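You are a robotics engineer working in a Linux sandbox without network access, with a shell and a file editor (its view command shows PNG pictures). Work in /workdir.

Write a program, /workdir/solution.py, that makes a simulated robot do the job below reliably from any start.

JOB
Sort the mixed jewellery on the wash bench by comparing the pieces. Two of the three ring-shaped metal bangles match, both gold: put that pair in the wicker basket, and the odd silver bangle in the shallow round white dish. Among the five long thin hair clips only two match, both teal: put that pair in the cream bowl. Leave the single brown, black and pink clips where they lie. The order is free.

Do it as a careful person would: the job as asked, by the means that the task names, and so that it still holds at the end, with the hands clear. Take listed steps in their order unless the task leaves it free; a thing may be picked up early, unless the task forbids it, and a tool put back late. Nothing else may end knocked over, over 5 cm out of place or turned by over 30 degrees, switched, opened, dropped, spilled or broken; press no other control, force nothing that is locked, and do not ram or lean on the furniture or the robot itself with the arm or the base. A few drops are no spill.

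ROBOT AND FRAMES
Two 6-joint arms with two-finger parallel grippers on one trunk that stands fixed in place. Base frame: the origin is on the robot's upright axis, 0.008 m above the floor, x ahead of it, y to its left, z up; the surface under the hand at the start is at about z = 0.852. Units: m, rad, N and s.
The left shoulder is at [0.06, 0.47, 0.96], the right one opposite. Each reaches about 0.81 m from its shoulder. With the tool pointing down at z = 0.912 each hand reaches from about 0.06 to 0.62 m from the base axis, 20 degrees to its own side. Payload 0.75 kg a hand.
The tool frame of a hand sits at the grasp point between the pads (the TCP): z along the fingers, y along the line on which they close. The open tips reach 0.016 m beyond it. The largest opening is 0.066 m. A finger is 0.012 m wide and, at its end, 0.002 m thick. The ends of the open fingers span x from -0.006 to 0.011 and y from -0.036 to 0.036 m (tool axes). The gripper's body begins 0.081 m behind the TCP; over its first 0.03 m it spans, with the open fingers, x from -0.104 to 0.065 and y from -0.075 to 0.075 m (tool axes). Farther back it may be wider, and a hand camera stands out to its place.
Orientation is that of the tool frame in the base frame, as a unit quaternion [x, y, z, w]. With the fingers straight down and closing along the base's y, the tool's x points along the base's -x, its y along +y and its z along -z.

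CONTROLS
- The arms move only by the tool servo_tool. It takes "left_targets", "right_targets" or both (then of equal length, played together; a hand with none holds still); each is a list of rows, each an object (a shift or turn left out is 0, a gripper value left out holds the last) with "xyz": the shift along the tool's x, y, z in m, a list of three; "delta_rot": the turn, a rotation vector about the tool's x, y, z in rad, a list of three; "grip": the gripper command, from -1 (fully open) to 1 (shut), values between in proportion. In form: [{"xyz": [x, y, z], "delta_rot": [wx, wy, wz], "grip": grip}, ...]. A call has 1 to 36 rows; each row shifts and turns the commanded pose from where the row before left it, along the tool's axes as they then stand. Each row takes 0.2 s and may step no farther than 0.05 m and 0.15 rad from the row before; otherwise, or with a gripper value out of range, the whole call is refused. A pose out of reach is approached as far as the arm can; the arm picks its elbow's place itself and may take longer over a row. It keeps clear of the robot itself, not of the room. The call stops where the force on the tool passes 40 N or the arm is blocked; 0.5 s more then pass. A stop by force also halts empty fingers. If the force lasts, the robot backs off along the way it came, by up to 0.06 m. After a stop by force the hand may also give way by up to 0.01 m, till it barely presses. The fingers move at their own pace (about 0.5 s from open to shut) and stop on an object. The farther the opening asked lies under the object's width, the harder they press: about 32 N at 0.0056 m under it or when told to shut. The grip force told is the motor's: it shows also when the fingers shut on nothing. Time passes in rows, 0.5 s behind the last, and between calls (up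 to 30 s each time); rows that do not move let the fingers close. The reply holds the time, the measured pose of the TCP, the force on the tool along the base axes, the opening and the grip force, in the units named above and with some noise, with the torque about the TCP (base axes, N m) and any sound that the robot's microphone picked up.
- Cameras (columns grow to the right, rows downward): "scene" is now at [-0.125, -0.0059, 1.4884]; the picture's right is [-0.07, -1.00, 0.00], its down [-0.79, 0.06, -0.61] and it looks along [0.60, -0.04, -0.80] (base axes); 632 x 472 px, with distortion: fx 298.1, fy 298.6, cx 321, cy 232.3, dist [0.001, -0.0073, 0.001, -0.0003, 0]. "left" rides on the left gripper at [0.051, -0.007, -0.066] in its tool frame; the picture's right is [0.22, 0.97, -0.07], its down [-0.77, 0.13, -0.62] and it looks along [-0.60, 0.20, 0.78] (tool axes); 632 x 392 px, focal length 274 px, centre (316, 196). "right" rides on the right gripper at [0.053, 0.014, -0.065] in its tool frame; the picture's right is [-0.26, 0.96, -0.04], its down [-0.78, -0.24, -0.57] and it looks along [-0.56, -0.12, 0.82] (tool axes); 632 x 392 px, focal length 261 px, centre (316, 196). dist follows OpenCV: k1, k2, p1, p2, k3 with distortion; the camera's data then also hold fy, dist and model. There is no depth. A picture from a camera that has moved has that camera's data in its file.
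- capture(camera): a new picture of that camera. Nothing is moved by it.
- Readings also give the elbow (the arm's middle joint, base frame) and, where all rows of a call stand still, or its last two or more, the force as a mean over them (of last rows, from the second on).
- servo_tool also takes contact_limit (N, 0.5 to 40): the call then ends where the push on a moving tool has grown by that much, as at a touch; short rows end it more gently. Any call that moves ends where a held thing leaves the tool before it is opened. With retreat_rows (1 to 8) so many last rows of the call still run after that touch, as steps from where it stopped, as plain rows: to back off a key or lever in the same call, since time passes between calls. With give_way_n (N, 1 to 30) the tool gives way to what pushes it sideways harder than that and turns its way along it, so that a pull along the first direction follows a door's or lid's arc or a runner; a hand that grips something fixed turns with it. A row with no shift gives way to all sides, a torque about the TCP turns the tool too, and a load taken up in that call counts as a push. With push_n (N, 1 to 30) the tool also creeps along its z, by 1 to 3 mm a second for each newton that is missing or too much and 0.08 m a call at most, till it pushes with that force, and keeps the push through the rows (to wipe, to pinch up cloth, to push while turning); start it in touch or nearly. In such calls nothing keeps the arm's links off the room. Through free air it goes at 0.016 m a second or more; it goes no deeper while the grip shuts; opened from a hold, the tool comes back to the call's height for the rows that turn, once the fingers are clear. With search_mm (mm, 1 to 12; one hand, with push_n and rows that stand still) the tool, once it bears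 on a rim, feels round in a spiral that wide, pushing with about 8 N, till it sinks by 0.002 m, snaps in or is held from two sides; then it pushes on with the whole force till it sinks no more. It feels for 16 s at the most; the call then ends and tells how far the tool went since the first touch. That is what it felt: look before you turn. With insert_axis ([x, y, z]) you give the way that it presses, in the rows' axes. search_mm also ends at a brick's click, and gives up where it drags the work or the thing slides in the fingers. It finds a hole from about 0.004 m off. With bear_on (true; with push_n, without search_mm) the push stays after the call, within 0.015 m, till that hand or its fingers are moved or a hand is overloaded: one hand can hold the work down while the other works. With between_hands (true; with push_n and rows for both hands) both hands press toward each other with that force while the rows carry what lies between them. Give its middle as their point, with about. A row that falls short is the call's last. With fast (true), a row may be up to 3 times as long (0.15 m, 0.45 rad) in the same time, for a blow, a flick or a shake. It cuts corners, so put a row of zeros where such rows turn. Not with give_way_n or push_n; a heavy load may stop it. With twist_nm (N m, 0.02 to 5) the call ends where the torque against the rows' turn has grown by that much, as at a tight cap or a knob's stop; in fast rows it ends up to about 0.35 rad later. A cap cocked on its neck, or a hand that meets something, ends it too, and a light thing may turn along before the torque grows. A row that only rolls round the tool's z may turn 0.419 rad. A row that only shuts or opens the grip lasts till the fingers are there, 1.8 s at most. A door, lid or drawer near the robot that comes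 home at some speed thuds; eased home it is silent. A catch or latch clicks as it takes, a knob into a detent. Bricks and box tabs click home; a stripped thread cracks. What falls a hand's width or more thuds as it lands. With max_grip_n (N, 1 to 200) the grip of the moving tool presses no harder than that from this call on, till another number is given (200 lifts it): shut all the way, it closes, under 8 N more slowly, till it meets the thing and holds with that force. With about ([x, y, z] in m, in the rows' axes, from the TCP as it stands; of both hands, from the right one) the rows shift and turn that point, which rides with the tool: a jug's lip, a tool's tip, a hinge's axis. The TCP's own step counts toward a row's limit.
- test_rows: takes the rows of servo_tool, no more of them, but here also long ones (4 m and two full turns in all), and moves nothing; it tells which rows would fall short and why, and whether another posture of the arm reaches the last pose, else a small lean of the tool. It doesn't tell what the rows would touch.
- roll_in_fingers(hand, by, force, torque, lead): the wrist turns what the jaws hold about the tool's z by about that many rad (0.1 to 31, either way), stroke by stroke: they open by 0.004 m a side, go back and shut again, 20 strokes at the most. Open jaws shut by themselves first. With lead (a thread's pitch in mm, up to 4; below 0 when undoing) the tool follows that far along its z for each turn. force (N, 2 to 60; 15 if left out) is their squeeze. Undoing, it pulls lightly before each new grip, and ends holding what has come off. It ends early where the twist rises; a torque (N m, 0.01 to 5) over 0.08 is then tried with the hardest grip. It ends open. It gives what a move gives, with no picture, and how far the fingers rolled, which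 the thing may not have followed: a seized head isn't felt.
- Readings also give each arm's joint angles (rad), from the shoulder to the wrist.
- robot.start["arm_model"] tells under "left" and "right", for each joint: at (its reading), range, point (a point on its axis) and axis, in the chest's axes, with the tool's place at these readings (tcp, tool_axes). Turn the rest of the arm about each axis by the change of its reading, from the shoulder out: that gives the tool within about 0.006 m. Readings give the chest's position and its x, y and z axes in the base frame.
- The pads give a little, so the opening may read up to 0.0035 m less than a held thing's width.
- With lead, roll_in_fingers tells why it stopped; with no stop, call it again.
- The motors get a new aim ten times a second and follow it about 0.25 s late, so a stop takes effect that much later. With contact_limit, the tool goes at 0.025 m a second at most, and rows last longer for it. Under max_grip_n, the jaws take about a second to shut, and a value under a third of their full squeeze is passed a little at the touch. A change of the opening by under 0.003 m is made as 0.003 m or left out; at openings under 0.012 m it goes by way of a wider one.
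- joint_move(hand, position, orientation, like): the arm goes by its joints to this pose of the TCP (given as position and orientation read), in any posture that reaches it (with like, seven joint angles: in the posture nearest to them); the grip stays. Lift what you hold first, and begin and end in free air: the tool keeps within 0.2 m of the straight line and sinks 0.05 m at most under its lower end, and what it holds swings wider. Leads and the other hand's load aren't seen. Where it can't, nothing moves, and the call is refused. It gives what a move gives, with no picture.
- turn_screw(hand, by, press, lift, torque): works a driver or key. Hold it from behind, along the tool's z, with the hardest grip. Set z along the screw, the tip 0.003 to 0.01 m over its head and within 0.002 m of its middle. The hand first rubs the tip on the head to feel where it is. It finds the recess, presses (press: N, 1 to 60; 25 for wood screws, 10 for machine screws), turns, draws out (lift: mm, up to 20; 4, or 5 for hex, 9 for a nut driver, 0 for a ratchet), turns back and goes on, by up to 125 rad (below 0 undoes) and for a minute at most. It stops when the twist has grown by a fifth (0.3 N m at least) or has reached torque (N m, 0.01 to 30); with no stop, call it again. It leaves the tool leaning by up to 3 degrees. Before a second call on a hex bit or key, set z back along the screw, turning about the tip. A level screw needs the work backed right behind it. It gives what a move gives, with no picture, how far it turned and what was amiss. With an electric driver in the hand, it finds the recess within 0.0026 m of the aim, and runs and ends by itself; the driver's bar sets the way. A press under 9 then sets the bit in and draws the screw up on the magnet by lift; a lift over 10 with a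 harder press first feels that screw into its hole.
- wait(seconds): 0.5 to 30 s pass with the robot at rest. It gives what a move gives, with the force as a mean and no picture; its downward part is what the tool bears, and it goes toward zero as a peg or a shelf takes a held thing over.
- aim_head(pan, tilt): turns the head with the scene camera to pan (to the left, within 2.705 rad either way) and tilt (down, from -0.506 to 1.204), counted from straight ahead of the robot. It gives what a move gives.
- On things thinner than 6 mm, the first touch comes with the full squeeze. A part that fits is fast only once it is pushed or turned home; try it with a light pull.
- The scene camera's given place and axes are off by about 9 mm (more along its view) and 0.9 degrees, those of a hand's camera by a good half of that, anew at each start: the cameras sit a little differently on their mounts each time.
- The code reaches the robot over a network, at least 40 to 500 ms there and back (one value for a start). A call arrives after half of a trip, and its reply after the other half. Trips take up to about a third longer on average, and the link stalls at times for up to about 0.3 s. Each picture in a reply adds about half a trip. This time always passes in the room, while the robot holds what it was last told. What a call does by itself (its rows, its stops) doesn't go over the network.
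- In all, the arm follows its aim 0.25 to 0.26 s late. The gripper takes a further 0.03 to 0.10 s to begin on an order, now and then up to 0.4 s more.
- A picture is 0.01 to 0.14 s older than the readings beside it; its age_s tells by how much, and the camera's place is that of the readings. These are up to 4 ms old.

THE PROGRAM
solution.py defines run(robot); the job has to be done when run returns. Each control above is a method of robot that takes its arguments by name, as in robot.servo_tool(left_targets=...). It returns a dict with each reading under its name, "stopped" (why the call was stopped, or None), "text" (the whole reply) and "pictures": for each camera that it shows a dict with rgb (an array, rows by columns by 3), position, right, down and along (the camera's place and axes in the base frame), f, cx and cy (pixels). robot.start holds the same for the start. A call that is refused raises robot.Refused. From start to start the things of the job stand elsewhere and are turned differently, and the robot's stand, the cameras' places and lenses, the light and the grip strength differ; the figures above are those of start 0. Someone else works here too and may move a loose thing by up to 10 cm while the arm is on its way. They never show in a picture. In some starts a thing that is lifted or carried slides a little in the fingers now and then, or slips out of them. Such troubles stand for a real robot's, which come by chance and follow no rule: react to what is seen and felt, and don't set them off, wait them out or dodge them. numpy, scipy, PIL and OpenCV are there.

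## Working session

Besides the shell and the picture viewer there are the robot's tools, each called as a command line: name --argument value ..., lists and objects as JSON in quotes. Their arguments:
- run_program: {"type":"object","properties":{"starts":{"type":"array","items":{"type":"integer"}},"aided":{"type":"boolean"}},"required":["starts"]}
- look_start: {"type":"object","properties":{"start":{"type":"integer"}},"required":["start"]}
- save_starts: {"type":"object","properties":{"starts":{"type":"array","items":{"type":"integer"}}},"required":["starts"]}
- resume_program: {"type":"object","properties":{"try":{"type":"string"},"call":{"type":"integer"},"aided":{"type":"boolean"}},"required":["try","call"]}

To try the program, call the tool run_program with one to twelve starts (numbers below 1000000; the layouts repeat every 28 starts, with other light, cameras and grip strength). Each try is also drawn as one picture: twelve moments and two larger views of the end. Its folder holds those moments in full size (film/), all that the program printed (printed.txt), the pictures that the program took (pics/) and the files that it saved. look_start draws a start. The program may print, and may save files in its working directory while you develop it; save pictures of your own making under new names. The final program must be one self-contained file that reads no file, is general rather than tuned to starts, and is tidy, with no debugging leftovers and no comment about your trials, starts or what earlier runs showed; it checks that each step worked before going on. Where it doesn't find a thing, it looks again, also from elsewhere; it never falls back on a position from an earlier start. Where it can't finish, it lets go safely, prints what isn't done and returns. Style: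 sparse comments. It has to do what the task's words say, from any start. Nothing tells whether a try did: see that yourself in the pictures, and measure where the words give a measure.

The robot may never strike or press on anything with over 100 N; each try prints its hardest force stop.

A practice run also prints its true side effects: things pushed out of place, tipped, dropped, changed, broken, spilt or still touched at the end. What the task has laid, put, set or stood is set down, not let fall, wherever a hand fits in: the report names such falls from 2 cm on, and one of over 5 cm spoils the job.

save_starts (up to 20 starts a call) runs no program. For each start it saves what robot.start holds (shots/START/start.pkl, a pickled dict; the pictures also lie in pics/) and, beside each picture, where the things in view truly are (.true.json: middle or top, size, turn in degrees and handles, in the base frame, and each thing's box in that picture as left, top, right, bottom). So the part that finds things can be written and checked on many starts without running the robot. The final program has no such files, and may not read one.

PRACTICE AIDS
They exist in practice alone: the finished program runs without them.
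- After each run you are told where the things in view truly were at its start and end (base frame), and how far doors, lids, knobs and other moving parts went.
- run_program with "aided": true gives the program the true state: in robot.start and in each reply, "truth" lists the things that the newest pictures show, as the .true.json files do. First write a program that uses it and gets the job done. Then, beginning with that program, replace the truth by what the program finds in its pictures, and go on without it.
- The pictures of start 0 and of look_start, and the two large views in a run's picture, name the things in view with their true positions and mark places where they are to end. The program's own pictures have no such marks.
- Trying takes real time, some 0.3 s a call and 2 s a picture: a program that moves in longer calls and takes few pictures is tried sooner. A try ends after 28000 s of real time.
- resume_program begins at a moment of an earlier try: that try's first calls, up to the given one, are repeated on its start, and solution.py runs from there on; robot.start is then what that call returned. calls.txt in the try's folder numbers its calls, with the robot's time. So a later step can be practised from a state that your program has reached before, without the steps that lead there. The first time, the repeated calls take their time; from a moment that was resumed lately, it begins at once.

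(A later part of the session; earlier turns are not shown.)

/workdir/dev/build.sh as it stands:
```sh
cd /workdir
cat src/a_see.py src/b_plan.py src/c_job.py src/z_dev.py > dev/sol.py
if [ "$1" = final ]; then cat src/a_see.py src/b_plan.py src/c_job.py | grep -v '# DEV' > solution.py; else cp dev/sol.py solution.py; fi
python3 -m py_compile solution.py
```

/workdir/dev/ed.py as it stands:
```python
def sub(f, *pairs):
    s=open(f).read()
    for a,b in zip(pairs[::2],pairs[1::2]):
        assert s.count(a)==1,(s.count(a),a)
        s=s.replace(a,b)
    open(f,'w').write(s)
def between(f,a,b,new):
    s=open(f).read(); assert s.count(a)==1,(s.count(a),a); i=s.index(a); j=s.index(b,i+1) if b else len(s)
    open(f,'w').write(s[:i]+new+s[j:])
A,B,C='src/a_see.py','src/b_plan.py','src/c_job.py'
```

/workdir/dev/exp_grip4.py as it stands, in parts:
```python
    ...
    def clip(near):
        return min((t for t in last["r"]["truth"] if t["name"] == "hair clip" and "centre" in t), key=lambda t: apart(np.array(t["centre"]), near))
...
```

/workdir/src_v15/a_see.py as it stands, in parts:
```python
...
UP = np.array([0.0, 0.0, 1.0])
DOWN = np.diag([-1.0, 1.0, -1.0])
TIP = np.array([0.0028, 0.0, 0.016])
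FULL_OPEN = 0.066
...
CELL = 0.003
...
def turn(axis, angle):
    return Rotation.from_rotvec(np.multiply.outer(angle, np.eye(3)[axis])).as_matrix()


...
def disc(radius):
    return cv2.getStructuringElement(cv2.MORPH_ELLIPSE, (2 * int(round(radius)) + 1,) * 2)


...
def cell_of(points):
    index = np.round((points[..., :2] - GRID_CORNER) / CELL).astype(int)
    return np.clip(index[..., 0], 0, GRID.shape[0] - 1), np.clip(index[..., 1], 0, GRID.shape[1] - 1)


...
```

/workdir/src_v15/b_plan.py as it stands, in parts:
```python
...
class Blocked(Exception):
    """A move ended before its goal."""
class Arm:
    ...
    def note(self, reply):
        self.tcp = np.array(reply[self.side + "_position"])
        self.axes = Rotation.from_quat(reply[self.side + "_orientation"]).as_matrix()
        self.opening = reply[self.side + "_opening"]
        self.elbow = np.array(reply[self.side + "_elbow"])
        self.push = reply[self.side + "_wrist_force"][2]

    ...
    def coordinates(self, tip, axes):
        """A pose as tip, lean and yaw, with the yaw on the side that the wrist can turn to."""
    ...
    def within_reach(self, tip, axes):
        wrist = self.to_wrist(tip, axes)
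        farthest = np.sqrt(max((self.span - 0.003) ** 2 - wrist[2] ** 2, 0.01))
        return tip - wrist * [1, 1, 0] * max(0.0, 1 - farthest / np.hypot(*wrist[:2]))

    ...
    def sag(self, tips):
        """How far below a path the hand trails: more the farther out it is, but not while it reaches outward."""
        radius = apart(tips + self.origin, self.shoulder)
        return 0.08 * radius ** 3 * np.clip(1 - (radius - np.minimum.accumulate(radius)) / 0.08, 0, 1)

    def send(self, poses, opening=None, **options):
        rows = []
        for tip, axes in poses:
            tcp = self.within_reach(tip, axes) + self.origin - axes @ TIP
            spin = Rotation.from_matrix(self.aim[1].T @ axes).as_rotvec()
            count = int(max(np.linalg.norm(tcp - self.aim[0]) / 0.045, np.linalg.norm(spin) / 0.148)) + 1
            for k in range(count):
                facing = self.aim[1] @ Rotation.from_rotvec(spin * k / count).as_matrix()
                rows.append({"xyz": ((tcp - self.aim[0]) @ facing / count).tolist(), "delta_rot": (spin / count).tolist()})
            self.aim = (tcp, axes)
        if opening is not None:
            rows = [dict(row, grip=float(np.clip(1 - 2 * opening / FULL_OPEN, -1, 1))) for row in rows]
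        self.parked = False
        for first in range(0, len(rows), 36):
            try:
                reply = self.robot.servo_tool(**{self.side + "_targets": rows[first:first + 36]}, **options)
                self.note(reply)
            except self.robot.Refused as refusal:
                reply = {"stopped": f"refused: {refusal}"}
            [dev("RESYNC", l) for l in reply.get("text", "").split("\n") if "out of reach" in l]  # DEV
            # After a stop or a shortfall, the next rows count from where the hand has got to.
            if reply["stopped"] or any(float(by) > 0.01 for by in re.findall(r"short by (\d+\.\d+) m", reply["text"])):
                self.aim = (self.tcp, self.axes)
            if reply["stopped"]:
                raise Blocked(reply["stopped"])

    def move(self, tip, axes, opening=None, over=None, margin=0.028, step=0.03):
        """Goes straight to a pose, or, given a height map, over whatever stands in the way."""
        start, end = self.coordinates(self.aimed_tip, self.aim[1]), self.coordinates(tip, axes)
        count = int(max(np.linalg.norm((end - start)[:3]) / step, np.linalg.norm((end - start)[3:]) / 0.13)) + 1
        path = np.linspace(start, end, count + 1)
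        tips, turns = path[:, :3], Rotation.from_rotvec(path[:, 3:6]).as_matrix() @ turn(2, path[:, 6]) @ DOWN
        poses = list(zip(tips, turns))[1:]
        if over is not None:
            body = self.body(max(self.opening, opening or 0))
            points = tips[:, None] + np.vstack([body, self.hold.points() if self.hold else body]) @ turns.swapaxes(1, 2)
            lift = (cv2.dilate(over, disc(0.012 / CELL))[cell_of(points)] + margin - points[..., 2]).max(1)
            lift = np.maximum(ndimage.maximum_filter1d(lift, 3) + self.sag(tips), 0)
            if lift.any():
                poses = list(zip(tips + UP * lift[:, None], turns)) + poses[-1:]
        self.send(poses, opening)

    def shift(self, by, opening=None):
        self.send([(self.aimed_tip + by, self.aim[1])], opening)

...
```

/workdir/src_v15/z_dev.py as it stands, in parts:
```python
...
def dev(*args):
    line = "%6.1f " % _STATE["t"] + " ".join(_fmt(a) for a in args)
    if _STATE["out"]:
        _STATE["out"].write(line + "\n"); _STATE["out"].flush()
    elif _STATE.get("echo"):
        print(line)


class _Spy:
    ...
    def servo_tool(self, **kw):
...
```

View /workdir/dev/m0.png

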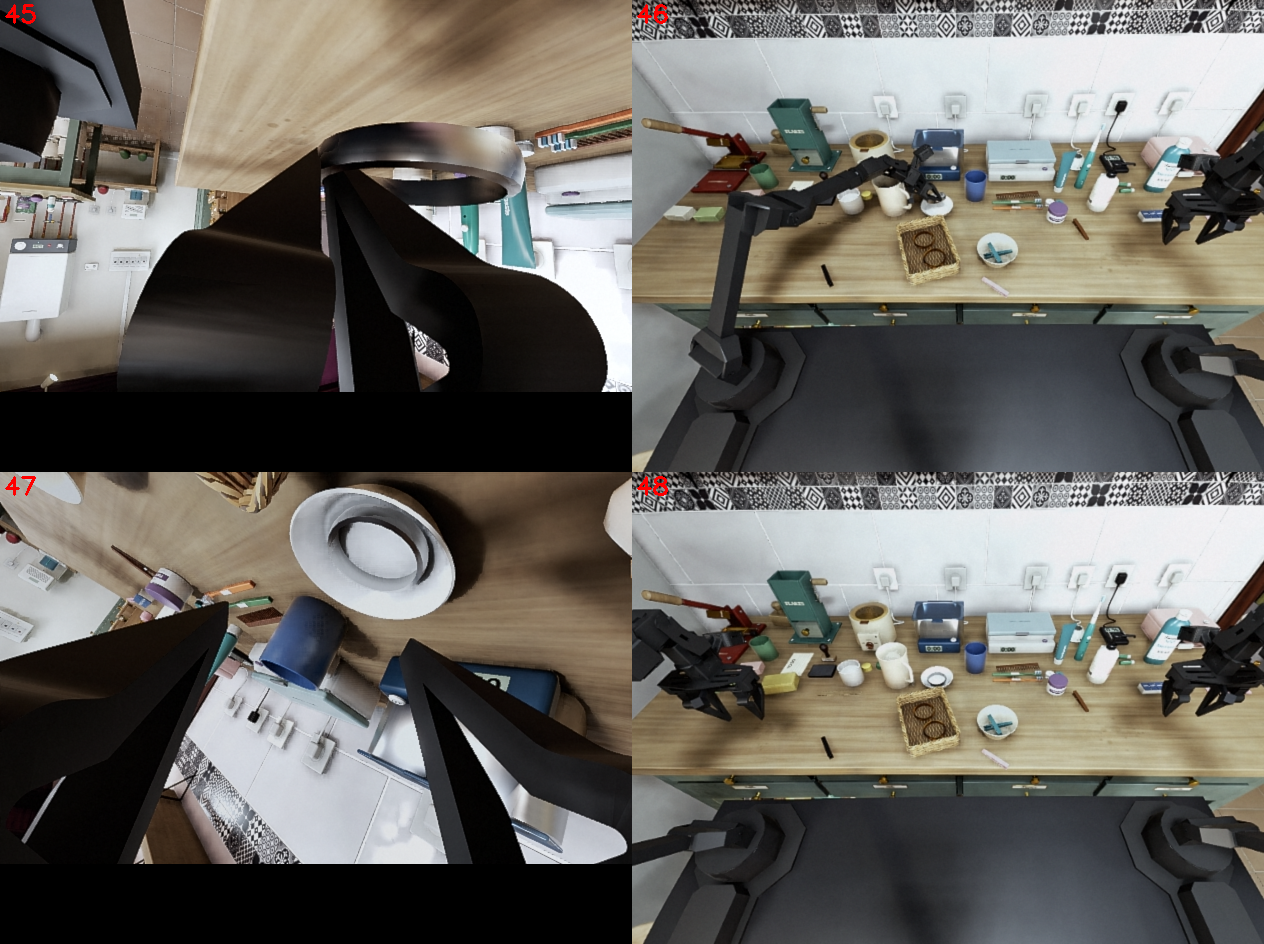

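```bash
cd /workdir && grep -h -B1 RESYNC runs/02[2-8]*/dev.txt | sed 's/  */ /g; s/hand out of reach, approached as far as the arm can//' | cut -c1-170 | head -40
python3 - <<'E'
import sys; sys.path.insert(0,'dev')
from ed import *
between(B,'    def send(self, poses','    def shift(self','''    def send(self, poses, opening=None, **options):
        """Goes through poses; tells whether the arm could reach them all."""
        rows = []
        for tip, axes in poses:
            tcp = self.within_reach(tip, axes) + self.origin - axes @ TIP
            spin = Rotation.from_matrix(self.aim[1].T @ axes).as_rotvec()
            count = int(max(np.linalg.norm(tcp - self.aim[0]) / 0.045, np.linalg.norm(spin) / 0.148)) + 1
            for k in range(count):
                facing = self.aim[1] @ Rotation.from_rotvec(spin * k / count).as_matrix()
                rows.append({"xyz": ((tcp - self.aim[0]) @ facing / count).tolist(), "delta_rot": (spin / count).tolist()})
            self.aim = (tcp, axes)
        if opening is not None:
            rows = [dict(row, grip=float(np.clip(1 - 2 * opening / FULL_OPEN, -1, 1))) for row in rows]
        self.parked = False
        for first in range(0, len(rows), 36):
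            try:
                reply = self.robot.servo_tool(**{self.side + "_targets": rows[first:first + 36]}, **options)
                self.note(reply)
            except self.robot.Refused as refusal:
                reply = {"stopped": f"refused: {refusal}"}
            [dev("RESYNC", l) for l in reply.get("text", "").split("\\n") if "out of reach" in l]  # DEV
            # A stop or a shortfall ends the call, and the next rows count from where the hand has got to.
            if reply["stopped"] or any(float(by) > 0.01 for by in re.findall(r"short by (\\d+\\.\\d+) m", reply["text"])):
                self.aim = (self.tcp, self.axes)
                if reply["stopped"]:
                    raise Blocked(reply["stopped"])
                return False
        return True

    def path(self, tip, axes, opening, over=None, margin=0.028, step=0.03):
        """Poses that lead straight to a pose, or, given a height map, over whatever stands in the way."""
        start, end = self.coordinates(self.aimed_tip, self.aim[1]), self.coordinates(tip, axes)
        count = int(max(np.linalg.norm((end - start)[:3]) / step, np.linalg.norm((end - start)[3:]) / 0.13)) + 1
        line = np.linspace(start, end, count + 1)
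        tips, turns = line[:, :3], Rotation.from_rotvec(line[:, 3:6]).as_matrix() @ turn(2, line[:, 6]) @ DOWN
        poses = list(zip(tips, turns))[1:]
        if over is not None:
            body = self.body(max(self.opening, opening or 0))
            points = tips[:, None] + np.vstack([body, self.hold.points() if self.hold else body]) @ turns.swapaxes(1, 2)
            lift = (cv2.dilate(over, disc(0.012 / CELL))[cell_of(points)] + margin - points[..., 2]).max(1)
            lift = np.maximum(ndimage.maximum_filter1d(lift, 3) + self.sag(tips), 0)
            if lift.any():
                poses = list(zip(tips + UP * lift[:, None], turns)) + poses[-1:]
        return poses

    def move(self, tip, axes, opening=None, **way):
        if not any(self.send(self.path(tip, axes, opening, **way), opening) for _ in range(3)):
            raise Blocked("out of reach")

''')
E
sh dev/build.sh
```

```text
 212.7 . l 7 [0.5447 0.0807 0.9366] lag [ -2.4 -2.6 -19.1] F [3.0, -2.2, 1.4] 0 elb 1.372 stopped in row 7 (left hand): the held thing left the tool; the commanded pose i
 212.7 RESYNC t: 212.7 left_position: [0.5399, 0.088, 0.9503] left_orientation: [0.198, 0.914, -0.212, 0.283] left_wrist_force: [3.0, -2.2, 1.4] left_wrist_torque: 
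--
 245.7 . r 2 [ 0.351 -0.1019 0.895 ] lag [ 8.2 5.5 16.4] F [-1.5, -2.6, -1.6] 0.0207 elb 1.751 
 245.7 RESYNC t: 245.7 left_position: [0.2552, 0.4495, 1.0827] left_orientation: [0.001, 1.0, -0.006, -0.004] left_wrist_force: [11.5, 0.2, 6.3] left_mean force: [1
--
 326.5 . l 17 [ 0.2804 -0.2258 0.9508] lag [-259.8 -358.2 -6.6] F [-4.4, 14.1, -0.5] 0.0034 elb 0.271 
 326.5 RESYNC left : row 1 (row 1: the arm is stretched; short by 0.011 m and 0.0 rad)
```

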